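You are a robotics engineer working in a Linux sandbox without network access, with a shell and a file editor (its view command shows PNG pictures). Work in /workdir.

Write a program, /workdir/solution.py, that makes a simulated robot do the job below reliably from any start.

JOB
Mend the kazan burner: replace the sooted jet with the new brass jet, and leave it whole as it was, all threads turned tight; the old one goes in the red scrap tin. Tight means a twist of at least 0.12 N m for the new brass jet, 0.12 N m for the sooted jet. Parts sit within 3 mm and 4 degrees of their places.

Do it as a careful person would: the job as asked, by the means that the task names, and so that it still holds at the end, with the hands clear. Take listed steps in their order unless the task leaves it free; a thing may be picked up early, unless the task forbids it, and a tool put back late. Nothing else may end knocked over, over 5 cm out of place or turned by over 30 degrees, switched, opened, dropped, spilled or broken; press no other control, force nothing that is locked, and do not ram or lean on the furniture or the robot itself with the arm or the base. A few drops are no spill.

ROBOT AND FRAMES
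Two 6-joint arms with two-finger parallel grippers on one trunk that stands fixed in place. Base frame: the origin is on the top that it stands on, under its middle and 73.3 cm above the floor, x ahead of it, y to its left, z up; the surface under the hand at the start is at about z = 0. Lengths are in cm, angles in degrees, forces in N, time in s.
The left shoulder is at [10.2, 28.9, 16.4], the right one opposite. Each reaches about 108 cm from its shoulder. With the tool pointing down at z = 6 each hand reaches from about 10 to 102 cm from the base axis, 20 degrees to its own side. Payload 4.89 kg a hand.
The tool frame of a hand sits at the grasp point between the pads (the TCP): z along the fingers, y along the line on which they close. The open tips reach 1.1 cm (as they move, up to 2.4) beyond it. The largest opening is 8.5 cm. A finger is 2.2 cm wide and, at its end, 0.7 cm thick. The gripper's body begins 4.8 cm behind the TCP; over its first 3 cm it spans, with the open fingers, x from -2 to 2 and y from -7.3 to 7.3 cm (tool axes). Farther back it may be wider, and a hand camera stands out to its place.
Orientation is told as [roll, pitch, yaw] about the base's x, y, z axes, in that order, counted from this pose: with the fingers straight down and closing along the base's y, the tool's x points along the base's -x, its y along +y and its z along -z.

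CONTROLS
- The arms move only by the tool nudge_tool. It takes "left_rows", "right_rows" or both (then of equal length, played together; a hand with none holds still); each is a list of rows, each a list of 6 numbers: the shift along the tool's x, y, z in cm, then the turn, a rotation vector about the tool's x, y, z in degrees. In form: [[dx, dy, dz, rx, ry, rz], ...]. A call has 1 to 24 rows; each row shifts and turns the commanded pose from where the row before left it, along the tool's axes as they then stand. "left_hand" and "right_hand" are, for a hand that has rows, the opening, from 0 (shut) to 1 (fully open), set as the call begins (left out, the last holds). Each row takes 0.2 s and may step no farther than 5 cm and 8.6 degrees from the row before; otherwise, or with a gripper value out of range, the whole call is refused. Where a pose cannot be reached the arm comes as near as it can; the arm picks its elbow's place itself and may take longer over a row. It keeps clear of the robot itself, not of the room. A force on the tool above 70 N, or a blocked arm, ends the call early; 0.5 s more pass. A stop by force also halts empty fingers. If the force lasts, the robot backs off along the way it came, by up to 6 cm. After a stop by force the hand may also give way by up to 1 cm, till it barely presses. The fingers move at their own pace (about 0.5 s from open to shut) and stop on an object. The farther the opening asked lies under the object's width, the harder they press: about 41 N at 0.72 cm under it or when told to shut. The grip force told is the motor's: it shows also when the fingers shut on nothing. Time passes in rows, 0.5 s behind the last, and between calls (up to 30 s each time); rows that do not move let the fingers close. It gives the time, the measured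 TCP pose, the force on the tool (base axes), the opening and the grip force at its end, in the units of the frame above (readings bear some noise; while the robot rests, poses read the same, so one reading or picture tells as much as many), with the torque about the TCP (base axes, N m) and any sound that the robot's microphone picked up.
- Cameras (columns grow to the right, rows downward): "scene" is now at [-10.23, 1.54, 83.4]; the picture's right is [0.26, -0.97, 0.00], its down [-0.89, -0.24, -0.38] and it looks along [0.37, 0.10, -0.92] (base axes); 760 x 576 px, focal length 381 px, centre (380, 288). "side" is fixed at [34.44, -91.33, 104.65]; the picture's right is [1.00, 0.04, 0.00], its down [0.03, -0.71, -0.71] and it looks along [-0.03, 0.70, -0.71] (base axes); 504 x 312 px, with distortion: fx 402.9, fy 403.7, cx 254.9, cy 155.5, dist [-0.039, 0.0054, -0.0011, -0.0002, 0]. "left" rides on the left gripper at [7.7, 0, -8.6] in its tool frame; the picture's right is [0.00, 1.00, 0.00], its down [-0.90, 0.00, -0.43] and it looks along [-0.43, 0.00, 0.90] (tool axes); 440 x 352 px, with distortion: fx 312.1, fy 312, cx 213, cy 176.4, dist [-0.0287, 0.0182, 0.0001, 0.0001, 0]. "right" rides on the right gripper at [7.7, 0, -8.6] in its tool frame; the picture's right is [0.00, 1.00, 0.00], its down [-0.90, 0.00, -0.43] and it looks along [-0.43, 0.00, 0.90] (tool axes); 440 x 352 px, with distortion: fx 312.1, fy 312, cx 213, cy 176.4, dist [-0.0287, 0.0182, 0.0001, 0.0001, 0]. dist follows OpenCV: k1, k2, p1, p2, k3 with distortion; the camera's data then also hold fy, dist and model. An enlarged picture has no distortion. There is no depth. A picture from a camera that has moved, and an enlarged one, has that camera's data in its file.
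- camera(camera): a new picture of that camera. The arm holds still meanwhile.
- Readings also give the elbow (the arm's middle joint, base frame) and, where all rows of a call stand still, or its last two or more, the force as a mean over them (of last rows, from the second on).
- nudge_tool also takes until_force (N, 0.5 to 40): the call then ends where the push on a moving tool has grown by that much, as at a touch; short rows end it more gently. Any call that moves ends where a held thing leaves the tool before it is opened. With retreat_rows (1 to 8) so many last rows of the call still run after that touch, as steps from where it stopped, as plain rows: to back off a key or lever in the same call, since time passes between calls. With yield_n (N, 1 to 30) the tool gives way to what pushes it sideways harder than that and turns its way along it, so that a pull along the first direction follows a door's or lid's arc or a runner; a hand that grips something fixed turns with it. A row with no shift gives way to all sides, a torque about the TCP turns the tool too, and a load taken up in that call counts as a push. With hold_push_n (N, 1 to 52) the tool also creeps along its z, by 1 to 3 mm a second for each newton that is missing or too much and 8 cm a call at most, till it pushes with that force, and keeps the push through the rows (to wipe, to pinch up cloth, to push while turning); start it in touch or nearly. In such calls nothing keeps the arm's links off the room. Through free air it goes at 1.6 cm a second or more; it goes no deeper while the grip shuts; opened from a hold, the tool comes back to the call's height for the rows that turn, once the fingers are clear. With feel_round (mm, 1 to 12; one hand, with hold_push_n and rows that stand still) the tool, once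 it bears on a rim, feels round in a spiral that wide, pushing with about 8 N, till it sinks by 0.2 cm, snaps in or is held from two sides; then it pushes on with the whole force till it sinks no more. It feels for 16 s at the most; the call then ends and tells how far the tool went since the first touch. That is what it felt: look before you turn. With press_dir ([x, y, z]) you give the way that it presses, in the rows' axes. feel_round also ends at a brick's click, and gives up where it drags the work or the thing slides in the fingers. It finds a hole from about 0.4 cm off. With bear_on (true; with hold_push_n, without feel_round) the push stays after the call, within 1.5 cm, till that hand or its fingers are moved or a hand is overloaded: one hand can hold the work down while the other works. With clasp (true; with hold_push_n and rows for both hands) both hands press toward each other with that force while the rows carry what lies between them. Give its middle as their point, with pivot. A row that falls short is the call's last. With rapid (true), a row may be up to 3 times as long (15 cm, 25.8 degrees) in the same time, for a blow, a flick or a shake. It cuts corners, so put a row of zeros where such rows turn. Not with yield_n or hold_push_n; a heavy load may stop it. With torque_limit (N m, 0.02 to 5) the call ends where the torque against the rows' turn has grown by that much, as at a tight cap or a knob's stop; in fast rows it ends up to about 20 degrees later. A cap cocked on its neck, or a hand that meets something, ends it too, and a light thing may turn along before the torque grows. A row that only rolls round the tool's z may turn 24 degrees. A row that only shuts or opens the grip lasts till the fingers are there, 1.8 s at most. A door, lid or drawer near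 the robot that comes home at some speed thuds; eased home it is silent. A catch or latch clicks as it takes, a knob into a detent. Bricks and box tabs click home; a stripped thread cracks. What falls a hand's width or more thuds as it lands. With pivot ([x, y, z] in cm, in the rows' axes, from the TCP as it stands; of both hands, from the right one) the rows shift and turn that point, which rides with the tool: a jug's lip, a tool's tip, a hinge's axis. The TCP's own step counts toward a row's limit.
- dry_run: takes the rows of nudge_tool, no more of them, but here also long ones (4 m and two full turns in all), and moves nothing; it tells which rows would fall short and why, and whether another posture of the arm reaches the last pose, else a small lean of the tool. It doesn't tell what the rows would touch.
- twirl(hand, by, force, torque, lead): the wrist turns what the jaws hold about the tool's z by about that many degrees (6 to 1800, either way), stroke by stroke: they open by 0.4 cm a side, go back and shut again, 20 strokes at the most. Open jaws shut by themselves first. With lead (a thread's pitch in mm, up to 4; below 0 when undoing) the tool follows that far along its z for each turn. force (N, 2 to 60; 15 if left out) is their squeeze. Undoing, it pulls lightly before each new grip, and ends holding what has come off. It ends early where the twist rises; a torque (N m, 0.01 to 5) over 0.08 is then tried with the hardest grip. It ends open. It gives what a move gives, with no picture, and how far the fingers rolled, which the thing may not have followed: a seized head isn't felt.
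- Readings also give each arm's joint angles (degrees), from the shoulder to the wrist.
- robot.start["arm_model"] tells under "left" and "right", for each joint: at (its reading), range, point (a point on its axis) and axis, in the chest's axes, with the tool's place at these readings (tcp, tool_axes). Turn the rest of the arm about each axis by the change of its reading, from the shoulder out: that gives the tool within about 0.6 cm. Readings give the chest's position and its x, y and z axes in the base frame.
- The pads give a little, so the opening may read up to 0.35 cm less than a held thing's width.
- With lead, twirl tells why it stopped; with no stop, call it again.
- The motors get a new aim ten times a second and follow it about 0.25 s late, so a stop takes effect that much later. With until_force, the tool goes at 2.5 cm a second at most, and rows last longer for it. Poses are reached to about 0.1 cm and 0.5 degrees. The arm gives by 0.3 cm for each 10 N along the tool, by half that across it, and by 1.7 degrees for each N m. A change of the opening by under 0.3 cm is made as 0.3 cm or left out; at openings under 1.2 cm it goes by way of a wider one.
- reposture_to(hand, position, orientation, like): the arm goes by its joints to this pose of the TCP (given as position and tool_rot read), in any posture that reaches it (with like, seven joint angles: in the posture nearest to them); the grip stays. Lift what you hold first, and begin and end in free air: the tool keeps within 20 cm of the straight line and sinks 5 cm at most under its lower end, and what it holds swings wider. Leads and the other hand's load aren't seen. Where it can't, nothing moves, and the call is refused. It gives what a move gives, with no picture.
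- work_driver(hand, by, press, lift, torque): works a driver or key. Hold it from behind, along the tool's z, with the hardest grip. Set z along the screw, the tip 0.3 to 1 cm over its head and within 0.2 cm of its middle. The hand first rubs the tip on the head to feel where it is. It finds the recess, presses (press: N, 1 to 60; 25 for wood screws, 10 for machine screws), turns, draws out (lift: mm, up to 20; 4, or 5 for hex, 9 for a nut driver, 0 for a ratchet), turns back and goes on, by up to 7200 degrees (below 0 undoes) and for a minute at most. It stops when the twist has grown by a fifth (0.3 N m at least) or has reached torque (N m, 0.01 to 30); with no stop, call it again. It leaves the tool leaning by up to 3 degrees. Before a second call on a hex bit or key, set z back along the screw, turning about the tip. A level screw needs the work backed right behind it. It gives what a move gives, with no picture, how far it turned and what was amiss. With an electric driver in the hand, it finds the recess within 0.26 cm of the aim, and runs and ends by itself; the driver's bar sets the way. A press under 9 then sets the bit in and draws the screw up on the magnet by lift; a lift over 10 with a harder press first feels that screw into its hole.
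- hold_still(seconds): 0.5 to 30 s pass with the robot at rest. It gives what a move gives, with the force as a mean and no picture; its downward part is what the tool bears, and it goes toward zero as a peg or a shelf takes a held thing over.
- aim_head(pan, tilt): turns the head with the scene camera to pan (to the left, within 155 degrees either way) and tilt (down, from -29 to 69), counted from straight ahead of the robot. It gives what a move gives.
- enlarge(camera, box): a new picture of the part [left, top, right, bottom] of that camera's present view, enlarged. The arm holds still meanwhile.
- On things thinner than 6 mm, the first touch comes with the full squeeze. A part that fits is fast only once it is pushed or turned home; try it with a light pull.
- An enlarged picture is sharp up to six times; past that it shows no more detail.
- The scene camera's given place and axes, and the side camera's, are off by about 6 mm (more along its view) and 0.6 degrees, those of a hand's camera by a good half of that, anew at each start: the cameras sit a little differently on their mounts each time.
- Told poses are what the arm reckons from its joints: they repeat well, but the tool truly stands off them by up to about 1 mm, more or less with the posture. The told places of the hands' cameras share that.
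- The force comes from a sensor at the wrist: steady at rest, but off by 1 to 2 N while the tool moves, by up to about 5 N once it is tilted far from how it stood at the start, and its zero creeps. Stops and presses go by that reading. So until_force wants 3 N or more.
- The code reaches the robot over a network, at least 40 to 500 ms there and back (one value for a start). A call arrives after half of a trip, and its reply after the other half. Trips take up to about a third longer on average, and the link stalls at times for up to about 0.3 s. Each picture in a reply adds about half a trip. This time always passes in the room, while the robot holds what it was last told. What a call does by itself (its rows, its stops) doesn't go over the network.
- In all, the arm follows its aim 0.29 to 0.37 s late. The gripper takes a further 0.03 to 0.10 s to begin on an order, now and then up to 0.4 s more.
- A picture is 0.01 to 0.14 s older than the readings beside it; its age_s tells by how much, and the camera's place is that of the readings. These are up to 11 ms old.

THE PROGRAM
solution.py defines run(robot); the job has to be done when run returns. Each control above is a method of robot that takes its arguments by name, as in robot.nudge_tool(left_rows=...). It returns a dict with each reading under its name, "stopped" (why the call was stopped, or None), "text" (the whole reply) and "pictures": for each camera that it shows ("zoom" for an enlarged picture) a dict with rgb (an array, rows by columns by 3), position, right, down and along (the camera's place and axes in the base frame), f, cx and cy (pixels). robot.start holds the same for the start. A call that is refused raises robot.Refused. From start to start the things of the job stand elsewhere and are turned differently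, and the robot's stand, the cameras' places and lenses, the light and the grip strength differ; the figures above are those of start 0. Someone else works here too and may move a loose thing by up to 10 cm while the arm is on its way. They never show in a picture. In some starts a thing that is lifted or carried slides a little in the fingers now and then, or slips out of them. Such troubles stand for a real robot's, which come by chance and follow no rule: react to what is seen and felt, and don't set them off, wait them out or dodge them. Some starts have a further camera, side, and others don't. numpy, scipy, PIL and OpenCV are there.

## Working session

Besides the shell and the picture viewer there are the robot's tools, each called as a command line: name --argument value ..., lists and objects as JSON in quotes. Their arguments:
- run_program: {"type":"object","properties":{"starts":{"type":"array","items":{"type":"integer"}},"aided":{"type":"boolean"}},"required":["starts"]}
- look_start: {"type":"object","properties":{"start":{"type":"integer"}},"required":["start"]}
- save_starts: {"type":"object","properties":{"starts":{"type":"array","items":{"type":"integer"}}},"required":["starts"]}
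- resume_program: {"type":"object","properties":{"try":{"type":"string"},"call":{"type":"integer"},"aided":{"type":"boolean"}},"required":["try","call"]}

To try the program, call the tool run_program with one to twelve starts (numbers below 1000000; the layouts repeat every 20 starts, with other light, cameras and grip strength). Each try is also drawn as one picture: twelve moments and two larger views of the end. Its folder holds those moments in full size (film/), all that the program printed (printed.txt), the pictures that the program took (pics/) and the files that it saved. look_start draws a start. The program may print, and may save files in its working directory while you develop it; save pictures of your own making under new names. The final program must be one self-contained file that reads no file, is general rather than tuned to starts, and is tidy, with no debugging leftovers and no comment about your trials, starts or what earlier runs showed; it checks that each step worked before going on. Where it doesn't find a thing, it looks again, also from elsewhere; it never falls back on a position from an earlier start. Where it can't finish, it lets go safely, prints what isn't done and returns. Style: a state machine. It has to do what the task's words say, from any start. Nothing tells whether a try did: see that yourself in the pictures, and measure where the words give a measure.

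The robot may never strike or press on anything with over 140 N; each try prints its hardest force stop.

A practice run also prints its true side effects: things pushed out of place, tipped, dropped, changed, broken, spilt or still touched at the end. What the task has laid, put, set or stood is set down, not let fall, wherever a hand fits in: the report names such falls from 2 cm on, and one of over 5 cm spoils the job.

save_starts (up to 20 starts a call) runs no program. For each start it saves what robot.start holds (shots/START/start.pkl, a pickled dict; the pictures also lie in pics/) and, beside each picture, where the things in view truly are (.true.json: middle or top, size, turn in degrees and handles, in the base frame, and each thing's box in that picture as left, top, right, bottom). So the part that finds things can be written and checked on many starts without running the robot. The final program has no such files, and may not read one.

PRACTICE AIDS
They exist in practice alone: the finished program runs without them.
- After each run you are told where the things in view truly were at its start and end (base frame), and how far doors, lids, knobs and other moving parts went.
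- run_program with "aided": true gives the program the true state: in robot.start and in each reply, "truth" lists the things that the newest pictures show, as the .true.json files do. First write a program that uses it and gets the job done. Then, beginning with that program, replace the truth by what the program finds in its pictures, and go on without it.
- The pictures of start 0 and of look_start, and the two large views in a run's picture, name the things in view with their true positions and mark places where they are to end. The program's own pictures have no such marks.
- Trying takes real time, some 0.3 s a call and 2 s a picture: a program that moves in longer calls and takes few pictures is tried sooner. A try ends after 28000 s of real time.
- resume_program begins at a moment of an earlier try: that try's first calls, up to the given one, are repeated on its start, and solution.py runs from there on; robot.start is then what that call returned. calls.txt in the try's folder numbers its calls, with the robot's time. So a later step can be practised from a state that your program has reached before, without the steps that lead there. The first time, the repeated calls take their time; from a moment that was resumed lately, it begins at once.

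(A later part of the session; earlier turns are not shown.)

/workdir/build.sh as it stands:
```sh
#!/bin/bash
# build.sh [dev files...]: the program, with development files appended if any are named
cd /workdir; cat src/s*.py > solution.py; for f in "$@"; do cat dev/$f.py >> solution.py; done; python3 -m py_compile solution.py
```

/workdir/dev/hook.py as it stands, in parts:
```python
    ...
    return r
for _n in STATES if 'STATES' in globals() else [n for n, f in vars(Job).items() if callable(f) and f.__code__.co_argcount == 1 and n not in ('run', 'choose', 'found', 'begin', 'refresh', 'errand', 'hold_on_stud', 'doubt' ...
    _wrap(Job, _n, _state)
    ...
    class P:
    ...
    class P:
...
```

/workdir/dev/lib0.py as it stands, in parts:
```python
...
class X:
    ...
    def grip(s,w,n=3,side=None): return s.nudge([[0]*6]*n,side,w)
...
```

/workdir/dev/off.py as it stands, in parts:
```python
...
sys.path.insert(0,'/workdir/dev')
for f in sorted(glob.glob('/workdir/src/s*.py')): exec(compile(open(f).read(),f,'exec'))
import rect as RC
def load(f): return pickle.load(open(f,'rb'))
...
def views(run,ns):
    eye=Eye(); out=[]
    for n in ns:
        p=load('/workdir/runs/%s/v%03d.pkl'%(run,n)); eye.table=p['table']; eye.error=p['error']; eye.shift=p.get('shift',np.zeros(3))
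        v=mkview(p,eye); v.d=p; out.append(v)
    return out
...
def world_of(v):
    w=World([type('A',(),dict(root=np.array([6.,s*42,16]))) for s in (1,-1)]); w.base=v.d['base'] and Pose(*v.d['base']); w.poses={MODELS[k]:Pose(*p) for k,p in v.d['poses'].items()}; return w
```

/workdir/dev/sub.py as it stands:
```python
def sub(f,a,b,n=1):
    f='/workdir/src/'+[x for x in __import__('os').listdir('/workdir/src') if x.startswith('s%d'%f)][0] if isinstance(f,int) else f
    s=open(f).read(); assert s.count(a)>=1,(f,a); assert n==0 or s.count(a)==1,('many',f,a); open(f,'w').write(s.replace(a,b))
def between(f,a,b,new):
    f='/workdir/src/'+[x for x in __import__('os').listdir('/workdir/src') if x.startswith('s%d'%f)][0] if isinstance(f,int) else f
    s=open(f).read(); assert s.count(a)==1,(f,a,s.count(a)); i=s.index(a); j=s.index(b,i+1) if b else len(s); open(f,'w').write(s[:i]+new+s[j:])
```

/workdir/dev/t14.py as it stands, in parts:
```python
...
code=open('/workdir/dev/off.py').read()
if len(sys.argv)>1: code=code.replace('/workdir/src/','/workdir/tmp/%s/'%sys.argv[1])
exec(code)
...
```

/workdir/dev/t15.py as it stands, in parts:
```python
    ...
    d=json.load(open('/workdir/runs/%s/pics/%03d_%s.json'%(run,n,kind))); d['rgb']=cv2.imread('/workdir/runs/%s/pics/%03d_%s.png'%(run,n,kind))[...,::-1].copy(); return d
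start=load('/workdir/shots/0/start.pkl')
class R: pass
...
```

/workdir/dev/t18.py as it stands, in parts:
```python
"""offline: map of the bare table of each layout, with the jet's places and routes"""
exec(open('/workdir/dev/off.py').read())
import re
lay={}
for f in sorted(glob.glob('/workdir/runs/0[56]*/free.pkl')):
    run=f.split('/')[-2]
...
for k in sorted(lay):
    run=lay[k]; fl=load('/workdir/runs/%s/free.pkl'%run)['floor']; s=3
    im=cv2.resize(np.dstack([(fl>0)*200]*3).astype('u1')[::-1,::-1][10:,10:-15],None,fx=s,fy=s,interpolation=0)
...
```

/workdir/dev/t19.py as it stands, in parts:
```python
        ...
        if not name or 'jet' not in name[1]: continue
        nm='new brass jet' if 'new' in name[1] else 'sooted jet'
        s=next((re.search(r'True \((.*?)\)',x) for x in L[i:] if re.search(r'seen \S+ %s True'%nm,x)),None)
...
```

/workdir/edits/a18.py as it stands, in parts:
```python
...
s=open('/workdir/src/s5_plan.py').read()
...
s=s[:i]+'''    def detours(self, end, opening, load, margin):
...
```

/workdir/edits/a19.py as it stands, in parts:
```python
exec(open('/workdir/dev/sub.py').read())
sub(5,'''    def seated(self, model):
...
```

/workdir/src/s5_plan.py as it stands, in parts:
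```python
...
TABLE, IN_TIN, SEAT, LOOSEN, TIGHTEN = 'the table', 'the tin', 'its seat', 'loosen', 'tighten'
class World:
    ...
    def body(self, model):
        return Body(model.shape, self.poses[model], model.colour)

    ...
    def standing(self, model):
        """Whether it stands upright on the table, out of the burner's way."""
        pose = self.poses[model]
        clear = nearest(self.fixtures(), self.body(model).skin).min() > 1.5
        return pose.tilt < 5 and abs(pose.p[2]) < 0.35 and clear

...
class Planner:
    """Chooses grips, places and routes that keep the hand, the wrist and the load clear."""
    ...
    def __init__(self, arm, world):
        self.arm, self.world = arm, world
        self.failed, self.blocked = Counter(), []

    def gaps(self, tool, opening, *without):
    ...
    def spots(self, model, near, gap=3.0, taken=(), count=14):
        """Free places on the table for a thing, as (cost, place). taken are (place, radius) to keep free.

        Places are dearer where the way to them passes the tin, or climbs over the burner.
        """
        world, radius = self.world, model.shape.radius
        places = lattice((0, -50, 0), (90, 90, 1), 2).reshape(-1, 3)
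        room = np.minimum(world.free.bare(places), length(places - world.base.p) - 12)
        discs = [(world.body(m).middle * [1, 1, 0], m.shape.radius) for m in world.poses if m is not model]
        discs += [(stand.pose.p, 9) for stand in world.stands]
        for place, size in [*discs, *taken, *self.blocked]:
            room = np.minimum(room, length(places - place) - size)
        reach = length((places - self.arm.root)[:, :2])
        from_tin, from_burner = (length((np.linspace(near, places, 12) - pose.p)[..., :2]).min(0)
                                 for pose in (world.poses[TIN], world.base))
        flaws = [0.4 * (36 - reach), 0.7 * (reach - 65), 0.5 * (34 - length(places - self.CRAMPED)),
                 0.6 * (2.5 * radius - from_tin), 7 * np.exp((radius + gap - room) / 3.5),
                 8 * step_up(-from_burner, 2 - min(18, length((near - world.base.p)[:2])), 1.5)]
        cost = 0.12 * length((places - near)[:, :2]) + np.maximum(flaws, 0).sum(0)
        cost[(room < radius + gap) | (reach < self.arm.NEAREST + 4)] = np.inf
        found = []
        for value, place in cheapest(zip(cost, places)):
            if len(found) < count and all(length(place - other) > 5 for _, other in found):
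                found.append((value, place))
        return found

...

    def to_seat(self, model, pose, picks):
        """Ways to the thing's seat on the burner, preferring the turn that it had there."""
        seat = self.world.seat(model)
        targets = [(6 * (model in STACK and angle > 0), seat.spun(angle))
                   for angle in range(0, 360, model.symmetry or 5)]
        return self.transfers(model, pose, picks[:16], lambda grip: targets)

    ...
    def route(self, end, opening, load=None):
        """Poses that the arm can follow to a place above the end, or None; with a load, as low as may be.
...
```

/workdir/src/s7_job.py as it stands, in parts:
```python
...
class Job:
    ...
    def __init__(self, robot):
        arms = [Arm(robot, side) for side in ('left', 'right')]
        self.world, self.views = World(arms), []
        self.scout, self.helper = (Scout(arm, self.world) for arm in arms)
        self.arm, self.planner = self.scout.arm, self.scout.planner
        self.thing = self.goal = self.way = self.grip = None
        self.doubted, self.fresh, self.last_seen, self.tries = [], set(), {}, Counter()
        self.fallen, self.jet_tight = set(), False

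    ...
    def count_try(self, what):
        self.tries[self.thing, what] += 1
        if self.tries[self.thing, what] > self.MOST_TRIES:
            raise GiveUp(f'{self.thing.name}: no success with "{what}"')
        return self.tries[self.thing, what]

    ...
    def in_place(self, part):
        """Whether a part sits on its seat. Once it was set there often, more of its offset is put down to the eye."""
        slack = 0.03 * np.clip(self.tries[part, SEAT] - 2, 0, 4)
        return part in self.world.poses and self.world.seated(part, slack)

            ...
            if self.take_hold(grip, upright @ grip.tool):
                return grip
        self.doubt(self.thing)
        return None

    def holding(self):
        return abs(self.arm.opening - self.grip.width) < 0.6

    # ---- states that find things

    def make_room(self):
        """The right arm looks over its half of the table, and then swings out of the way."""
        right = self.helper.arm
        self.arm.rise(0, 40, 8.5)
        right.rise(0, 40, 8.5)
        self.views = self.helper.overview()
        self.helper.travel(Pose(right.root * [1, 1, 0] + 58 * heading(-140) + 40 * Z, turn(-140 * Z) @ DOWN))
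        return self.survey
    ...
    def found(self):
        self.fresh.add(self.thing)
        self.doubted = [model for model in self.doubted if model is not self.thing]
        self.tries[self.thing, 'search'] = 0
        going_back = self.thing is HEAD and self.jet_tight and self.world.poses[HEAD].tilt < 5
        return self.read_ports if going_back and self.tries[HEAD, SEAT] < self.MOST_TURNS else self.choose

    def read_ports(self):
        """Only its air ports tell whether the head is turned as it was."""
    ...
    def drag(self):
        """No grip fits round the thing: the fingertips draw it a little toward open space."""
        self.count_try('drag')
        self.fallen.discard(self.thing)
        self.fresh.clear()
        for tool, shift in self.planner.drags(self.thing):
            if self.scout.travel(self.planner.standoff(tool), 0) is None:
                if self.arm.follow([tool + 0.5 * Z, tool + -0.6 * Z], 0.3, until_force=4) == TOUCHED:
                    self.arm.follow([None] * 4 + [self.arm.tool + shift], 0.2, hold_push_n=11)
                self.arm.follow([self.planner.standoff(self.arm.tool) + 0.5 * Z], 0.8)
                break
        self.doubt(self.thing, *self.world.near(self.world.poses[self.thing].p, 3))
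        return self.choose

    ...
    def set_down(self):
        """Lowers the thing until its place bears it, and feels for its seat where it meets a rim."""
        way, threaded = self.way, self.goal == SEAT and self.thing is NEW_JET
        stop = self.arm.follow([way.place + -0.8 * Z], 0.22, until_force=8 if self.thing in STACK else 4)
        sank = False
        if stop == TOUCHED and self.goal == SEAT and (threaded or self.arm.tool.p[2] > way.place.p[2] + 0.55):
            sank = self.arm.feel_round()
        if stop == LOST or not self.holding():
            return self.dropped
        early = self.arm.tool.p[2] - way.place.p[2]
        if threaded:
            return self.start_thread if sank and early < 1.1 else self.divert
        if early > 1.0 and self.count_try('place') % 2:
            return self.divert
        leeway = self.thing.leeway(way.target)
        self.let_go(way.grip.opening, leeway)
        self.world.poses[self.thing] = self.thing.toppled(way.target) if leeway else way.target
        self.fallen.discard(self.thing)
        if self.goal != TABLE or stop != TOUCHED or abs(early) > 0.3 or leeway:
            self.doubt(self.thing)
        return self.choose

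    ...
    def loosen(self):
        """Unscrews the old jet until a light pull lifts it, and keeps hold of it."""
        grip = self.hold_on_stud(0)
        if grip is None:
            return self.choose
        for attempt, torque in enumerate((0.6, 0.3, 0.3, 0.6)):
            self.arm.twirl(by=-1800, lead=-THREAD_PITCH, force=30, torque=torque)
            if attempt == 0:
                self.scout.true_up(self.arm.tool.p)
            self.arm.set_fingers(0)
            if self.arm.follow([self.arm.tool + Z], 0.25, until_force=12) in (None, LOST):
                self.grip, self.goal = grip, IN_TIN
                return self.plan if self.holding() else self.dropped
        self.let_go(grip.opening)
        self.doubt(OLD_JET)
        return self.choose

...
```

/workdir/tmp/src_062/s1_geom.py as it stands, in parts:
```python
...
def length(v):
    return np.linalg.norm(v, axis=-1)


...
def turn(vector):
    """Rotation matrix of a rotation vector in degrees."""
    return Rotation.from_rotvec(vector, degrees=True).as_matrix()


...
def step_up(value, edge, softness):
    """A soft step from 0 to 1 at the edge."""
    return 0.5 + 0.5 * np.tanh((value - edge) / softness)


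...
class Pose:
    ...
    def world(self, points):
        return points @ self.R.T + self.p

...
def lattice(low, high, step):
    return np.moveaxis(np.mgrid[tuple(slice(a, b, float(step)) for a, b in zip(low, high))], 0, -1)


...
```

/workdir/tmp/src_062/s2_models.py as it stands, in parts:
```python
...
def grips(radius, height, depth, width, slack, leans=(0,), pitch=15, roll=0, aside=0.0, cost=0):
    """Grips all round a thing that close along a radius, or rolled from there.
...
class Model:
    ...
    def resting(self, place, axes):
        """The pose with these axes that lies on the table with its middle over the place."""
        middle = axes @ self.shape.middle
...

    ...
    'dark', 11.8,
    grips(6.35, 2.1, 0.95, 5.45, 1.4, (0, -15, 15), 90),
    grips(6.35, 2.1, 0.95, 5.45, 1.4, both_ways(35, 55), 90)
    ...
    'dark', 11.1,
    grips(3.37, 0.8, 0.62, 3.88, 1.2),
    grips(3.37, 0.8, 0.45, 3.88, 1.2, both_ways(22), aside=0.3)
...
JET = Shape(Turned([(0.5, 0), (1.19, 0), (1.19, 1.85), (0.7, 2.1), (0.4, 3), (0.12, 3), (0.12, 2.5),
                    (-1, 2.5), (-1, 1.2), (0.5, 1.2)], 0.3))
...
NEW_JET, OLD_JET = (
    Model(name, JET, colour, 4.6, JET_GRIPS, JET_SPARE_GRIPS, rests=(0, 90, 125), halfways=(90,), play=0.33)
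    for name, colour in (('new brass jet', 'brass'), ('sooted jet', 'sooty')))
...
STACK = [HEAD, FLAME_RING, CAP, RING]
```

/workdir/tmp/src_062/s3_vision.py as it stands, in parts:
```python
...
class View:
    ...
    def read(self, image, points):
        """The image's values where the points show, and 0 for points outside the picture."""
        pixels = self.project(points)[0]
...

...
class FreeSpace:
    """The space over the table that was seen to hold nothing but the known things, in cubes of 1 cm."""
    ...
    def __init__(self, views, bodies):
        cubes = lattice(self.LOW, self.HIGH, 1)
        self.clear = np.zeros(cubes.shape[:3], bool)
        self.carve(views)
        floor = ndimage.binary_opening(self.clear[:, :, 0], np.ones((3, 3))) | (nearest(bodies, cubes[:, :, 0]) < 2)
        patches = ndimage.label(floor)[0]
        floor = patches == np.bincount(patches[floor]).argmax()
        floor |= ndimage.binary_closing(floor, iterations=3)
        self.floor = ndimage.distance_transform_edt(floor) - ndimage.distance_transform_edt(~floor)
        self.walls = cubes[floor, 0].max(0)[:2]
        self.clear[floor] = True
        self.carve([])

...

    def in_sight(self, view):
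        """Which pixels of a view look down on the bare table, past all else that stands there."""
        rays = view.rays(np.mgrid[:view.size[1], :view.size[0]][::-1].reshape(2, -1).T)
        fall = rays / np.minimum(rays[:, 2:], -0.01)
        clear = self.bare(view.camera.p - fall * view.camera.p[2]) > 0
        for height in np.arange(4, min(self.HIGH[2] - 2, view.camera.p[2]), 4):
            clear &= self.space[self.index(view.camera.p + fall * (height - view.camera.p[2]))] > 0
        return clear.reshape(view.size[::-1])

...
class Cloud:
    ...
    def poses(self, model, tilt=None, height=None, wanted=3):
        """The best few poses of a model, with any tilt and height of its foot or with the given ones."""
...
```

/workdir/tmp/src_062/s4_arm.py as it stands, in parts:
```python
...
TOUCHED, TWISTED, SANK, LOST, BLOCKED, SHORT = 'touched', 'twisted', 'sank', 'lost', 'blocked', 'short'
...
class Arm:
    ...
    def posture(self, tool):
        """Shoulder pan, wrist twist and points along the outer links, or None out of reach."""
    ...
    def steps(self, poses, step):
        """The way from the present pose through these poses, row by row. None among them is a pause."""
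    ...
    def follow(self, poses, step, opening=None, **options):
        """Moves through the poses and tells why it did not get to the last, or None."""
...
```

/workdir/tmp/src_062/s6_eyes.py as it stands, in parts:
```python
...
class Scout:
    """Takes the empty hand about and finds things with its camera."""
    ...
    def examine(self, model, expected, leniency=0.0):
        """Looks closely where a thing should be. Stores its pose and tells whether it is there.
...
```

```bash
cd /workdir; cp -r src tmp/src_064; cat > edits/a20.py <<'EOF'
exec(open('/workdir/dev/sub.py').read())
sub(2,"grips(3.37, 0.8, 0.62, 3.88, 1.2),","grips(3.28, 0.8, 0.62, 3.88, 1.2),")
sub(2,"grips(6.35, 2.1, 0.95, 5.45, 1.4, (0, -15, 15), 90),","grips(6.3, 2.1, 0.95, 5.45, 1.4, (0, -15, 15), 90),")
sub(3,'''        self.walls = cubes[floor, 0].max(0)[:2]
''','''        self.fronts, self.walls = cubes[floor, 0].min(0)[:2], cubes[floor, 0].max(0)[:2]
''')
sub(3,'''    def in_sight(self, view):
''','''    def inland(self, points):
        """How far places lie from the table's front and sides, where a thing could roll off."""
        return np.minimum((points[..., :2] - self.fronts).min(-1), self.walls[1] - points[..., 1])

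    def in_sight(self, view):
''')
sub(5,'''        Places are dearer where the way to them passes the tin, or climbs over the burner.
''','''        Places are dearer where the way to them passes the tin or climbs over the burner, and for a jet
        where it could roll off the table.
''')
sub(5,'''                 8 * step_up(-from_burner, 2 - min(18, length((near - world.base.p)[:2])), 1.5)]
''','''                 8 * step_up(-from_burner, 2 - min(18, length((near - world.base.p)[:2])), 1.5),
                 0.7 * (26 - world.free.inland(places)) * (model.shape is JET)]
''')
sub(5,'''        self.failed, self.blocked = Counter(), []
''','''        self.failed, self.blocked, self.aims = Counter(), [], defaultdict(lambda: np.zeros(3))
''')
sub(5,'''    def to_seat(self, model, pose, picks):
        """Ways to the thing's seat on the burner, preferring the turn that it had there."""
        seat = self.world.seat(model)
''','''    def correct_aim(self, model):
        """Shifts the aim at a part's seat against the miss that was just seen there."""
        miss = (self.world.body(model).middle - self.world.base.p) * [1, 1, 0]
        if length(miss) < 0.6:
            self.aims[model] = np.clip(self.aims[model] - 0.6 * miss, -0.2, 0.2)

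    def to_seat(self, model, pose, picks):
        """Ways to the thing's seat on the burner, preferring the turn that it had there."""
        seat = self.world.seat(model) + self.aims[model]
''')
sub(7,"self.thing = self.goal = self.way = self.grip = None","self.thing = self.goal = self.way = self.grip = self.just_seated = None")
sub(7,"np.clip(self.tries[part, SEAT] - 2, 0, 4)","np.clip(self.tries[part, SEAT] - 4, 0, 4)")
sub(7,'''        self.tries[self.thing, 'search'] = 0
''','''        self.tries[self.thing, 'search'] = 0
        if self.thing is self.just_seated:
            self.planner.correct_aim(self.thing)
            self.just_seated = None
''')
sub(7,'''    # ---- states that find things
''','''    def comes_free(self):
        """Whether a light pull lifts the held jet off the stud."""
        return self.arm.follow([self.arm.tool + Z], 0.25, until_force=12) in (None, LOST)

    # ---- states that find things
''')
sub(7,'''            if self.arm.follow([self.arm.tool + Z], 0.25, until_force=12) in (None, LOST):
''','''            if self.comes_free():
''')
sub(7,'''        if threaded:
            return self.start_thread if sank and early < 1.1 else self.divert
        if early > 1.0 and self.count_try('place') % 2:
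            return self.divert
''','''        if threaded and sank and early < 1.1:
            return self.start_thread
        amiss = self.comes_free() if threaded else early > 1.0 and self.count_try('place') % 2
        if amiss:
            return self.divert
''')
sub(7,'''        self.fallen.discard(self.thing)
        if self.goal != TABLE or''','''        self.fallen.discard(self.thing)
        self.just_seated = self.thing if self.goal == SEAT and not threaded else None
        if self.goal != TABLE or''')
EOF
python3 edits/a20.py; awk 'length>120' src/*.py; sed -i "s/'doubt', 'holding')/'doubt', 'holding', 'comes_free')/" dev/hook.py
cat > dev/t12.py <<'EOF'
"""offline: the new jet's carries in each layout, with the heights of their routes and how near they come to the edges"""
import sys
code=open('/workdir/dev/off.py').read()
if len(sys.argv)>1: code=code.replace('/workdir/src/','/workdir/tmp/%s/'%sys.argv[1])
exec(code)
import multiprocessing as mp,os
start=load('/workdir/shots/0/start.pkl')
class FakeArm(Arm):
    tool=None
    def reaches(s,poses): return all(s.posture(p) is not None for p in poses if p is not None)
class R: pass
R.start=start
lay={}
for f in sorted(glob.glob('/workdir/runs/0[56]*/free.pkl')):
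    run=f.split('/')[-2]
    if run[:3] in('055','057','064'): lay[int(run.split('start')[1])%20]=run
def one(a):
    k,moved=a; run=lay[k]; n=next(n for n in range(11,30) if views(run,[n])[0].d['thing']=='new brass jet'); vs=views(run,[n,n+1]); v=vs[0]
    w=world_of(v); fs=FreeSpace.__new__(FreeSpace); vars(fs).update(load('/workdir/runs/%s/free.pkl'%run)); w.free=fs
    fs.fronts=np.argwhere(fs.floor>0).min(0)+fs.LOW[:2]
    sc=Scout.__new__(Scout); sc.world=w; sc.look=lambda *a: list(vs); sc.examine(NEW_JET,w.poses[NEW_JET],.13)
    if moved is not None: w.poses[NEW_JET]=NEW_JET.resting(moved,turn(-3*Z)@turn(90*Y))
    arm=FakeArm(R,'left'); pl=Planner(arm,w); out='%2d %s %s b%s j%s'%(k,fs.fronts,fs.walls.astype(int),w.base.p[:2].round().astype(int),w.poses[NEW_JET].p[:2].round().astype(int)); tot=0; edge=0
    for step in range(5):
        goal=SEAT if w.standing(NEW_JET) else TABLE
        if goal==SEAT:
            for m in (*STACK,OLD_JET): w.poses.pop(m)
        way=pl.way(NEW_JET,goal)
        if not way: out+=' NONE'; break
        arm.tool=way.pick; r=pl.route(way.place,way.grip.width,(NEW_JET,way.grip))
        if not r: out+=' NOROUTE'; break
        st=arm.steps(r,1.8); P=np.array([p.p for p in st]); z=P[:,2]; tot+=(z>8).sum()
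        e=np.minimum((P[:,:2]-fs.fronts).min(1),fs.walls[1]-P[:,1]); edge+=(e<20).sum()
        out+=' | %s t%.0f z%.0f n%d/%d e%.0f'%(way.target.p[:2].round().astype(int),way.target.tilt,z.max(),(z>8).sum(),len(z),e.min())
        w.poses[NEW_JET]=way.target
        if goal==SEAT: break
    return out,tot,edge
with mp.Pool(2) as P: res=P.map(one,[(k,None) for k in sorted(lay)]+[(0,(14.1,5.5))],1)
print('\n'.join(r[0] for r in res)); print('high rows',sum(r[1] for r in res),'edge rows',sum(r[2] for r in res))
EOF
export OMP_NUM_THREADS=1; python3 dev/t12.py src_064 > tmp/old12.txt; python3 dev/t12.py > tmp/new12.txt; diff tmp/old12.txt tmp/new12.txt; echo; cat tmp/new12.txt | cut -c1-170
```

```text
1c1
<  0 [ -7 -51] [78 79] b[37 15] j[19 -1] | [21  3] t90 z5 n0/18 e27 | [40 -6] t0 z7 n0/35 e30 | [37 15] t0 z11 n14/23 e44
---
>  0 [ -7 -51] [78 79] b[37 15] j[19 -1] | [19  5] t90 z5 n0/18 e27 | [20  4] t0 z5 n0/19 e26 | [37 15] t0 z10 n8/30 e27
6c6
<  5 [ -7 -51] [78 79] b[37 15] j[13  3] | [34 62] t90 z17 n24/61 e17 | [36 62] t0 z5 n0/35 e17 | [37 15] t0 z11 n13/41 e17
---
>  5 [ -7 -51] [78 79] b[37 15] j[13  3] | [19  3] t90 z5 n0/22 e20 | [46 -8] t0 z7 n0/24 e28 | [37 15] t0 z10 n8/26 e43
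9c9
<  8 [ -7 -51] [78 80] b[37 15] j[22 11] | [21  1] t90 z5 n0/13 e28 | [22  0] t0 z5 n0/18 e28 | [37 15] t0 z10 n20/28 e29
---
>  8 [ -7 -51] [78 80] b[37 15] j[22 11] | [23  1] t90 z5 n0/13 e29 | [22  0] t0 z5 n0/18 e28 | [37 15] t0 z10 n20/28 e29
13c13
< 12 [-10 -54] [73 74] b[32 10] j[ 15 -10] | [ 14 -20] t0 z5 n0/19 e23 | [32 10] t0 z12 n12/37 e24
---
> 12 [-10 -54] [73 74] b[32 10] j[ 15 -10] | [ 16 -20] t0 z5 n0/18 e23 | [32 10] t0 z14 n15/36 e26
21,22c21,22
<  0 [ -7 -51] [78 79] b[37 15] j[13  6] | [16 10] t0 z13 n22/44 e22 | [37 15] t0 z11 n11/24 e23
< high rows 426 edge rows 56
---
>  0 [ -7 -51] [78 79] b[37 15] j[13  6] | [18  8] t0 z13 n18/40 e22 | [37 15] t0 z11 n14/25 e25
> high rows 393 edge rows 10

 0 [ -7 -51] [78 79] b[37 15] j[19 -1] | [19  5] t90 z5 n0/18 e27 | [20  4] t0 z5 n0/19 e26 | [37 15] t0 z10 n8/30 e27
 1 [ -7 -51] [78 79] b[37 15] j[25  1] | [24  0] t0 z5 n0/31 e30 | [37 15] t0 z11 n14/32 e30
 2 [ -7 -51] [78 80] b[37 15] j[29 -5] | [30 -2] t0 z5 n0/19 e33 | [37 15] t0 z11 n16/21 e37
 3 [ -7 -60] [78 70] b[37  5] j[ 25 -26] | [ 32 -16] t90 z5 n0/14 e32 | [ 32 -18] t0 z5 n0/35 e38 | [37  5] t0 z10 n7/24 e39
 4 [ -7 -59] [77 70] b[37  5] j[ 40 -11] | [ 36 -16] t90 z5 n0/17 e42 | [ 34 -16] t0 z5 n0/35 e40 | [37  5] t0 z10 n8/22 e41
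 5 [ -7 -51] [78 79] b[37 15] j[13  3] | [19  3] t90 z5 n0/22 e20 | [46 -8] t0 z7 n0/24 e28 | [37 15] t0 z10 n8/26 e43
 6 [-10 -54] [73 74] b[32 10] j[32 -9] | [ 39 -13] t90 z5 n0/16 e40 | [ 38 -14] t0 z5 n0/25 e39 | [32 10] t0 z10 n8/26 e40
 7 [-10 -54] [73 75] b[32 10] j[ 33 -21] | [60 16] t90 z25 n54/70 e33 | [64 18] t0 z5 n0/39 e56 | [32 10] t0 z11 n12/31 e42
 8 [ -7 -51] [78 80] b[37 15] j[22 11] | [23  1] t90 z5 n0/13 e29 | [22  0] t0 z5 n0/18 e28 | [37 15] t0 z10 n20/28 e29
 9 [-10 -54] [73 75] b[32 10] j[ 8 -4] | [ 34 -22] t90 z16 n11/39 e20 | [ 38 -14] t0 z5 n0/39 e32 NONE
10 [-10 -55] [73 74] b[32 10] j[25 -3] | [50 34] t90 z20 n35/55 e35 | [64 32] t0 z5 n0/31 e37 | [32 10] t0 z11 n11/41 e42
11 [-10 -54] [73 74] b[32 10] j[14  4] | [ 34 -18] t90 z8 n3/28 e23 | [ 34 -16] t0 z5 n0/39 e36 | [32 10] t0 z11 n10/26 e38
12 [-10 -54] [73 74] b[32 10] j[ 15 -10] | [ 16 -20] t0 z5 n0/18 e23 | [32 10] t0 z14 n15/36 e26
13 [ -7 -51] [78 79] b[37 15] j[15 -7] | [30 -2] t0 z5 n0/31 e24 | [37 15] t0 z11 n16/21 e37
14 [-10 -55] [74 74] b[32 10] j[ 26 -13] | [ 34 -18] t90 z5 n0/13 e35 | [ 28 -20] t0 z5 n0/35 e34 | [32 10] t0 z11 n14/29 e35
15 [-10 -55] [73 74] b[32 10] j[32 -7] | [62 24] t0 z20 n42/64 e41 | [32 10] t0 z10 n8/45 e41
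16 [-10 -55] [73 74] b[32 10] j[16 -2] | [ 34 -22] t90 z7 n0/25 e25 | [ 38 -16] t0 z5 n0/39 e33 | [32 10] t0 z10 n8/26 e39
17 [ -7 -51] [78 80] b[37 15] j[21 -3] | [ 42 -12] t90 z7 n0/23 e27 | [ 44 -10] t0 z5 n0/39 e39 | [37 15] t0 z10 n8/27 e41
18 [ -7 -51] [78 80] b[37 15] j[ 21 -10] | [ 34 -20] t90 z5 n0/16 e27 | [ 34 -20] t0 z5 n0/39 e30 | [37 15] t0 z10 n8/33 e31
19 [-10 -55] [72 75] b[32 10] j[42 -7] | [44 -8] t0 z5 n0/25 e46 | [32 10] t0 z10 n17/27 e42
 0 [ -7 -51] [78 79] b[37 15] j[13  6] | [18  8] t0 z13 n18/40 e22 | [37 15] t0 z11 n14/25 e25
high rows 393 edge rows 10
```

```bash
cd /workdir; export OMP_NUM_THREADS=1; rm -rf tmp/src_try; cp -r src tmp/src_try; sed -i 's/                 8 \* step_up(-from_burner/                 (18 if model.shape is JET else 8) * step_up(-from_burner/' tmp/src_try/s5_plan.py; python3 dev/t12.py src_try > tmp/try12.txt; diff tmp/new12.txt tmp/try12.txt
```

```text
6c6
<  5 [ -7 -51] [78 79] b[37 15] j[13  3] | [19  3] t90 z5 n0/22 e20 | [46 -8] t0 z7 n0/24 e28 | [37 15] t0 z10 n8/26 e43
---
>  5 [ -7 -51] [78 79] b[37 15] j[13  3] | [19  3] t90 z5 n0/22 e20 | [ 46 -10] t0 z8 n0/24 e28 | [37 15] t0 z10 n8/27 e41
8c8
<  7 [-10 -54] [73 75] b[32 10] j[ 33 -21] | [60 16] t90 z25 n54/70 e33 | [64 18] t0 z5 n0/39 e56 | [32 10] t0 z11 n12/31 e42
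---
>  7 [-10 -54] [73 75] b[32 10] j[ 33 -21] | [62 16] t90 z25 n54/72 e33 | [66 18] t0 z5 n0/39 e56 | [32 10] t0 z11 n12/33 e42
11c11
< 10 [-10 -55] [73 74] b[32 10] j[25 -3] | [50 34] t90 z20 n35/55 e35 | [64 32] t0 z5 n0/31 e37 | [32 10] t0 z11 n11/41 e42
---
> 10 [-10 -55] [73 74] b[32 10] j[25 -3] | [41 -7] t90 z21 n13/35 e35 | [40 -8] t0 z5 n0/25 e46 | [32 10] t0 z10 n10/26 e41
14c14
< 13 [ -7 -51] [78 79] b[37 15] j[15 -7] | [30 -2] t0 z5 n0/31 e24 | [37 15] t0 z11 n16/21 e37
---
> 13 [ -7 -51] [78 79] b[37 15] j[15 -7] | [20  0] t0 z5 n0/31 e24 | [37 15] t0 z10 n8/34 e27
16c16
< 15 [-10 -55] [73 74] b[32 10] j[32 -7] | [62 24] t0 z20 n42/64 e41 | [32 10] t0 z10 n8/45 e41
---
> 15 [-10 -55] [73 74] b[32 10] j[32 -7] | [ 14 -22] t0 z5 n0/35 e23 | [32 10] t0 z12 n14/40 e24
22c22
< high rows 393 edge rows 10
---
> high rows 326 edge rows 10
```

```bash
cd /workdir; cat > edits/a21.py <<'EOF'
exec(open('/workdir/dev/sub.py').read())
sub(5,'''        world, radius = self.world, model.shape.radius
        places = lattice((0, -50, 0)''','''        world, radius, rolls = self.world, model.shape.radius, model.shape is JET
        places = lattice((0, -50, 0)''')
sub(5,'''                 8 * step_up(-from_burner, 2 - min(18, length((near - world.base.p)[:2])), 1.5),
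                 0.7 * (26 - world.free.inland(places)) * (model.shape is JET)]
''','''                 (8 + 10 * rolls) * step_up(-from_burner, 2 - min(18, length((near - world.base.p)[:2])), 1.5),
                 0.7 * rolls * (26 - world.free.inland(places))]
''')
EOF
python3 edits/a21.py; awk 'length>120' src/*.py; ./build.sh hook
```

```text
(no output)
```

run_program --starts '[312,313,315,316,317,318,320,325,328,330,335,340]' --aided true

```text
start 312: the program ran to its end; ended at 1400 s after 565 calls; force stops 0; side effects: none; picture: runs/065_start312/film.png
truly, at the start (base frame, cm): burner head middle [32.0, 10.0, 6.9], turned -90.0 degrees; brass flame ring middle [32.0, 10.0, 10.9], turned -90.0 degrees; flame cap middle [32.0, 10.0, 11.8], turned -90.0 degrees; kazan support ring middle [32.0, 10.0, 13.5], turned -90.0 degrees; new brass jet middle [14.1, -11.2, 1.2], turned -139.0 degrees; gorelka scrap top [27.8, -8.6, 0.4], turned 48.0 degrees; leaflet middle [55.9, -7.2, 13.3], turned -99.0 degrees; red scrap tin middle [27.8, -8.6, 1.3], turned 48.0 degrees
truly, at the end (base frame, cm): burner head middle [32.0, 10.0, 6.9], turned -91.0 degrees; brass flame ring middle [32.1, 10.0, 10.9], turned -89.0 degrees; flame cap middle [32.0, 9.9, 11.8], turned -89.0 degrees; kazan support ring middle [32.0, 10.0, 13.5], turned 90.0 degrees; new brass jet middle [32.0, 10.0, 6.1], turned -168.0 degrees; sooted jet middle [27.9, -8.6, 1.9], turned -169.0 degrees; gorelka scrap top [27.9, -8.6, 0.4], turned 48.0 degrees; red scrap tin middle [27.9, -8.6, 1.3], turned 48.0 degrees; leaflet middle [55.9, -7.2, 13.3], turned -99.0 degrees
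The burner is whole again with the new jet tight, and the old jet is in the tin.

start 313: the program ran to its end; ended at 1073 s after 474 calls; force stops 0; side effects: none; picture: runs/065_start313/film.png
truly, at the start (base frame, cm): burner head middle [37.0, 15.0, 6.9], turned -90.0 degrees; brass flame ring middle [37.0, 15.0, 10.9], turned -90.0 degrees; flame cap middle [37.0, 15.0, 11.8], turned -90.0 degrees; kazan support ring middle [37.0, 15.0, 13.5], turned -90.0 degrees; new brass jet middle [16.4, -6.1, 1.2], turned 37.0 degrees; gorelka scrap top [29.0, -15.0, 0.4], turned -90.0 degrees; leaflet middle [64.6, -20.3, 13.3], turned -90.0 degrees; red scrap tin middle [29.0, -15.0, 1.3], turned -90.0 degrees
truly, at the end (base frame, cm): burner head middle [37.0, 15.1, 6.9], turned -88.0 degrees; brass flame ring middle [36.9, 15.0, 10.9], turned -91.0 degrees; flame cap middle [37.0, 15.0, 11.8], turned -90.0 degrees; kazan support ring middle [37.0, 15.0, 13.5], turned -90.0 degrees; new brass jet middle [37.0, 15.0, 6.1], turned -131.0 degrees; sooted jet middle [29.1, -15.0, 1.9], turned -80.0 degrees; gorelka scrap top [29.0, -15.0, 0.4], turned -90.0 degrees; red scrap tin middle [29.0, -15.0, 1.3], turned -90.0 degrees; leaflet middle [64.6, -20.3, 13.3], turned -90.0 degrees
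The burner is whole again with the new jet tight, and the old jet is in the tin.

start 315: the program ran to its end; ended at 1202 s after 547 calls; force stops 0; side effects: none; picture: runs/065_start315/film.png
truly, at the start (base frame, cm): burner head middle [32.0, 10.0, 6.9], turned -90.0 degrees; brass flame ring middle [32.0, 10.0, 10.9], turned -90.0 degrees; flame cap middle [32.0, 10.0, 11.8], turned -90.0 degrees; kazan support ring middle [32.0, 10.0, 13.5], turned -90.0 degrees; new brass jet middle [32.0, -8.8, 1.2], turned -95.0 degrees; gorelka scrap top [14.1, -8.9, 0.4], turned -26.0 degrees; leaflet middle [52.8, -5.9, 13.3], turned -90.0 degrees
truly, at the end (base frame, cm): burner head middle [32.0, 9.9, 6.9], turned -90.0 degrees; brass flame ring middle [32.1, 9.9, 10.9], turned -93.0 degrees; flame cap middle [32.1, 10.0, 11.8], turned -88.0 degrees; kazan support ring middle [32.0, 9.9, 13.5], turned -90.0 degrees; new brass jet middle [32.0, 10.0, 6.1], turned 136.0 degrees; sooted jet middle [14.1, -8.9, 1.9], turned -67.0 degrees; gorelka scrap top [14.1, -8.9, 0.4], turned -26.0 degrees; red scrap tin middle [14.1, -8.9, 1.3], turned -26.0 degrees
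The burner is whole again with the new jet tight, and the old jet is in the tin.

start 316: the program ran to its end; ended at 1127 s after 557 calls; force stops 0; side effects: none; picture: runs/065_start316/film.png
truly, at the start (base frame, cm): burner head middle [32.0, 10.0, 6.9], turned -90.0 degrees; brass flame ring middle [32.0, 10.0, 10.9], turned -90.0 degrees; flame cap middle [32.0, 10.0, 11.8], turned -90.0 degrees; kazan support ring middle [32.0, 10.0, 13.5], turned -90.0 degrees; new brass jet middle [14.8, -2.3, 1.2], turned -162.0 degrees; gorelka scrap top [25.3, -6.7, 0.4], turned -35.0 degrees; leaflet middle [57.3, -15.0, 13.3], turned -96.0 degrees; red scrap tin middle [25.3, -6.7, 1.3], turned -35.0 degrees
truly, at the end (base frame, cm): burner head middle [32.0, 10.0, 6.9], turned -92.0 degrees; brass flame ring middle [32.0, 10.0, 10.9], turned -89.0 degrees; flame cap middle [32.0, 9.9, 11.8], turned -88.0 degrees; kazan support ring middle [31.9, 10.1, 13.5], turned -90.0 degrees; new brass jet middle [32.0, 10.0, 6.1], turned -74.0 degrees; sooted jet middle [25.2, -6.7, 1.9], turned 149.0 degrees; gorelka scrap top [25.3, -6.7, 0.4], turned -35.0 degrees; red scrap tin middle [25.3, -6.7, 1.3], turned -35.0 degrees; leaflet middle [57.3, -15.0, 13.3], turned -96.0 degrees
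The burner is whole again with the new jet tight, and the old jet is in the tin.

start 317: the program ran to its end; ended at 1112 s after 507 calls; force stops 0; side effects: none; picture: runs/065_start317/film.png
truly, at the start (base frame, cm): burner head middle [37.0, 15.0, 6.9], turned -90.0 degrees; brass flame ring middle [37.0, 15.0, 10.9], turned -90.0 degrees; flame cap middle [37.0, 15.0, 11.8], turned -90.0 degrees; kazan support ring middle [37.0, 15.0, 13.5], turned -90.0 degrees; new brass jet middle [19.1, -2.4, 1.2], turned 170.0 degrees; sooted jet middle [37.0, 15.0, 6.1], turned -90.0 degrees; gorelka scrap top [25.5, -12.0, 0.4], turned 76.0 degrees; leaflet middle [64.3, -7.3, 13.3], turned -86.0 degrees; red scrap tin middle [25.5, -12.0, 1.3], turned 76.0 degrees
truly, at the end (base frame, cm): burner head middle [37.1, 15.0, 6.9], turned -89.0 degrees; brass flame ring middle [37.1, 15.0, 10.9], turned -89.0 degrees; flame cap middle [37.0, 14.9, 11.8], turned -92.0 degrees; kazan support ring middle [37.0, 15.0, 13.5], turned -89.0 degrees; new brass jet middle [37.0, 15.0, 6.1], turned -129.0 degrees; sooted jet middle [25.5, -12.0, 1.9], turned -80.0 degrees; gorelka scrap top [25.5, -12.0, 0.4], turned 76.0 degrees; red scrap tin middle [25.5, -12.0, 1.3], turned 76.0 degrees
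The burner is whole again with the new jet tight, and the old jet is in the tin.

start 318: the program ran to its end; ended at 1196 s after 511 calls; force stops 0; side effects: none; picture: runs/065_start318/film.png
truly, at the start (base frame, cm): burner head middle [37.0, 15.0, 6.9], turned -90.0 degrees; brass flame ring middle [37.0, 15.0, 10.9], turned -90.0 degrees; flame cap middle [37.0, 15.0, 11.8], turned -90.0 degrees; kazan support ring middle [37.0, 15.0, 13.5], turned -90.0 degrees; new brass jet middle [19.5, -10.4, 1.2], turned 177.0 degrees; gorelka scrap top [34.0, -4.0, 0.4], turned -86.0 degrees; leaflet middle [61.0, -0.6, 13.3], turned -99.0 degrees; red scrap tin middle [34.0, -4.0, 1.3], turned -86.0 degrees
truly, at the end (base frame, cm): burner head middle [37.0, 15.0, 6.9], turned -91.0 degrees; brass flame ring middle [37.1, 15.0, 10.9], turned -103.0 degrees; flame cap middle [37.0, 14.9, 11.8], turned -91.0 degrees; kazan support ring middle [37.0, 15.0, 13.5], turned -90.0 degrees; new brass jet middle [37.0, 15.0, 6.1], turned -134.0 degrees; sooted jet middle [34.1, -4.1, 1.9], turned 128.0 degrees; gorelka scrap top [34.0, -4.0, 0.4], turned -86.0 degrees; red scrap tin middle [34.0, -4.0, 1.3], turned -86.0 degrees; leaflet middle [61.0, -0.6, 13.3], turned -99.0 degrees
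The burner is whole again with the new jet tight, and the old jet is in the tin.

start 320: the program ran to its end; ended at 1002 s after 472 calls; force stops 0; side effects: none; picture: runs/065_start320/film.png
truly, at the start (base frame, cm): burner head middle [37.0, 15.0, 6.9], turned -90.0 degrees; brass flame ring middle [37.0, 15.0, 10.9], turned -90.0 degrees; flame cap middle [37.0, 15.0, 11.8], turned -90.0 degrees; kazan support ring middle [37.0, 15.0, 13.5], turned -90.0 degrees; new brass jet middle [20.9, -0.3, 1.2], turned 26.0 degrees; gorelka scrap top [28.2, -11.5, 0.4], turned 38.0 degrees; leaflet middle [52.6, -19.3, 13.3], turned -105.0 degrees; red scrap tin middle [28.2, -11.5, 1.3], turned 38.0 degrees
truly, at the end (base frame, cm): burner head middle [36.9, 15.0, 6.9], turned -89.0 degrees; brass flame ring middle [37.0, 15.0, 10.9], turned -89.0 degrees; flame cap middle [37.0, 14.9, 11.8], turned -89.0 degrees; kazan support ring middle [37.0, 15.0, 13.5], turned -91.0 degrees; new brass jet middle [37.0, 15.0, 6.1], turned -132.0 degrees; sooted jet middle [28.2, -11.5, 1.9], turned -172.0 degrees; gorelka scrap top [28.2, -11.5, 0.4], turned 38.0 degrees; red scrap tin middle [28.2, -11.5, 1.3], turned 38.0 degrees; leaflet middle [52.6, -19.3, 13.3], turned -105.0 degrees
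The burner is whole again with the new jet tight, and the old jet is in the tin.

start 325: the program ran to its end; ended at 1438 s after 649 calls; force stops 0; side effects: none; picture: runs/065_start325/film.png
truly, at the start (base frame, cm): burner head middle [37.0, 15.0, 6.9], turned -90.0 degrees; brass flame ring middle [37.0, 15.0, 10.9], turned -90.0 degrees; flame cap middle [37.0, 15.0, 11.8], turned -90.0 degrees; kazan support ring middle [37.0, 15.0, 13.5], turned -90.0 degrees; new brass jet middle [13.4, 4.7, 1.2], turned 82.0 degrees; gorelka scrap top [30.4, -10.1, 0.4], turned 175.0 degrees; leaflet middle [64.3, -15.6, 13.3], turned -85.0 degrees; red scrap tin middle [30.4, -10.1, 1.3], turned 175.0 degrees
truly, at the end (base frame, cm): burner head middle [37.0, 15.0, 6.9], turned -91.0 degrees; brass flame ring middle [37.0, 15.0, 10.9], turned -89.0 degrees; flame cap middle [37.0, 15.0, 11.8], turned -90.0 degrees; kazan support ring middle [37.0, 14.9, 13.5], turned -90.0 degrees; sooted jet middle [30.4, -10.2, 1.9], turned -20.0 degrees; gorelka scrap top [30.4, -10.2, 0.4], turned 175.0 degrees; red scrap tin middle [30.4, -10.2, 1.3], turned 175.0 degrees; leaflet middle [64.3, -15.6, 13.3], turned -85.0 degrees
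The burner is whole again with the new jet tight, and the old jet is in the tin.

start 328: the program ran to its end; ended at 1045 s after 486 calls; force stops 0; side effects: none; picture: runs/065_start328/film.png
truly, at the start (base frame, cm): burner head middle [37.0, 15.0, 6.9], turned -90.0 degrees; brass flame ring middle [37.0, 15.0, 10.9], turned -90.0 degrees; flame cap middle [37.0, 15.0, 11.8], turned -90.0 degrees; kazan support ring middle [37.0, 15.0, 13.5], turned -90.0 degrees; new brass jet middle [23.5, 10.2, 1.2], turned -19.0 degrees; gorelka scrap top [29.0, -15.0, 0.4], turned -90.0 degrees; leaflet middle [65.4, -3.5, 13.3], turned -90.0 degrees; red scrap tin middle [29.0, -15.0, 1.3], turned -90.0 degrees
truly, at the end (base frame, cm): burner head middle [37.0, 15.0, 6.9], turned -88.0 degrees; brass flame ring middle [36.9, 15.0, 10.9], turned -90.0 degrees; flame cap middle [37.0, 15.1, 11.8], turned -90.0 degrees; kazan support ring middle [36.9, 15.0, 13.5], turned -90.0 degrees; new brass jet middle [37.0, 15.0, 6.1], turned 105.0 degrees; sooted jet middle [29.1, -14.9, 1.9], turned -80.0 degrees; gorelka scrap top [29.0, -15.0, 0.4], turned -90.0 degrees; red scrap tin middle [29.0, -15.0, 1.3], turned -90.0 degrees
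The burner is whole again with the new jet tight, and the old jet is in the tin.

start 330: the program ran to its end; ended at 1283 s after 601 calls; force stops 0; side effects: none; picture: runs/065_start330/film.png
truly, at the start (base frame, cm): burner head middle [32.0, 10.0, 6.9], turned -90.0 degrees; brass flame ring middle [32.0, 10.0, 10.9], turned -90.0 degrees; flame cap middle [32.0, 10.0, 11.8], turned -90.0 degrees; kazan support ring middle [32.0, 10.0, 13.5], turned -90.0 degrees; new brass jet middle [25.1, -1.7, 1.2], turned 84.0 degrees; gorelka scrap top [28.4, -13.1, 0.4], turned -7.0 degrees; leaflet middle [57.0, -22.2, 13.3], turned -86.0 degrees; red scrap tin middle [28.4, -13.1, 1.3], turned -7.0 degrees
truly, at the end (base frame, cm): burner head middle [32.0, 10.0, 6.9], turned -92.0 degrees; brass flame ring middle [32.0, 10.1, 10.9], turned -89.0 degrees; flame cap middle [32.1, 10.1, 11.8], turned -93.0 degrees; kazan support ring middle [32.0, 10.0, 13.5], turned 90.0 degrees; new brass jet middle [32.0, 10.0, 6.1], turned -136.0 degrees; sooted jet middle [28.4, -13.2, 1.9], turned 0.0 degrees; gorelka scrap top [28.4, -13.1, 0.4], turned -7.0 degrees; red scrap tin middle [28.4, -13.1, 1.3], turned -7.0 degrees; leaflet middle [57.0, -22.2, 13.3], turned -86.0 degrees
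The burner is whole again with the new jet tight, and the old jet is in the tin.

start 335: the program ran to its end; ended at 1040 s after 469 calls; force stops 0; side effects: none; picture: runs/065_start335/film.png
truly, at the start (base frame, cm): burner head middle [32.0, 10.0, 6.9], turned -90.0 degrees; brass flame ring middle [32.0, 10.0, 10.9], turned -90.0 degrees; flame cap middle [32.0, 10.0, 11.8], turned -90.0 degrees; kazan support ring middle [32.0, 10.0, 13.5], turned -90.0 degrees; new brass jet middle [32.0, -8.8, 1.2], turned -95.0 degrees; gorelka scrap top [14.1, -8.9, 0.4], turned -26.0 degrees; leaflet middle [52.8, -5.9, 13.3], turned -90.0 degrees
truly, at the end (base frame, cm): burner head middle [32.0, 10.0, 6.9], turned -91.0 degrees; brass flame ring middle [32.0, 10.0, 10.9], turned -92.0 degrees; flame cap middle [32.0, 10.1, 11.8], turned -91.0 degrees; kazan support ring middle [32.0, 10.0, 13.5], turned -90.0 degrees; new brass jet middle [32.0, 10.0, 6.1], turned -152.0 degrees; sooted jet middle [14.2, -8.7, 1.9], turned -40.0 degrees; gorelka scrap top [14.1, -8.9, 0.4], turned -26.0 degrees; red scrap tin middle [14.1, -8.9, 1.3], turned -26.0 degrees
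The burner is whole again with the new jet tight, and the old jet is in the tin.

start 340: the program ran to its end; ended at 1239 s after 542 calls; force stops 0; side effects: none; picture: runs/065_start340/film.png
truly, at the start (base frame, cm): burner head middle [37.0, 15.0, 6.9], turned -90.0 degrees; brass flame ring middle [37.0, 15.0, 10.9], turned -90.0 degrees; flame cap middle [37.0, 15.0, 11.8], turned -90.0 degrees; kazan support ring middle [37.0, 15.0, 13.5], turned -90.0 degrees; new brass jet middle [20.9, -0.3, 1.2], turned 26.0 degrees; gorelka scrap top [28.2, -11.5, 0.4], turned 38.0 degrees; leaflet middle [52.6, -19.3, 13.3], turned -105.0 degrees; red scrap tin middle [28.2, -11.5, 1.3], turned 38.0 degrees
truly, at the end (base frame, cm): burner head middle [37.0, 15.0, 6.9], turned -90.0 degrees; brass flame ring middle [37.1, 15.0, 10.9], turned -91.0 degrees; flame cap middle [37.0, 15.0, 11.8], turned -40.0 degrees; kazan support ring middle [36.9, 15.0, 13.5], turned -89.0 degrees; new brass jet middle [37.0, 15.0, 6.1], turned -115.0 degrees; sooted jet middle [28.3, -11.5, 1.9], turned -24.0 degrees; gorelka scrap top [28.2, -11.5, 0.4], turned 38.0 degrees; red scrap tin middle [28.2, -11.5, 1.3], turned 38.0 degrees; leaflet middle [52.6, -19.3, 13.3], turned -105.0 degrees
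The burner is whole again with the new jet tight, and the old jet is in the tin.
```

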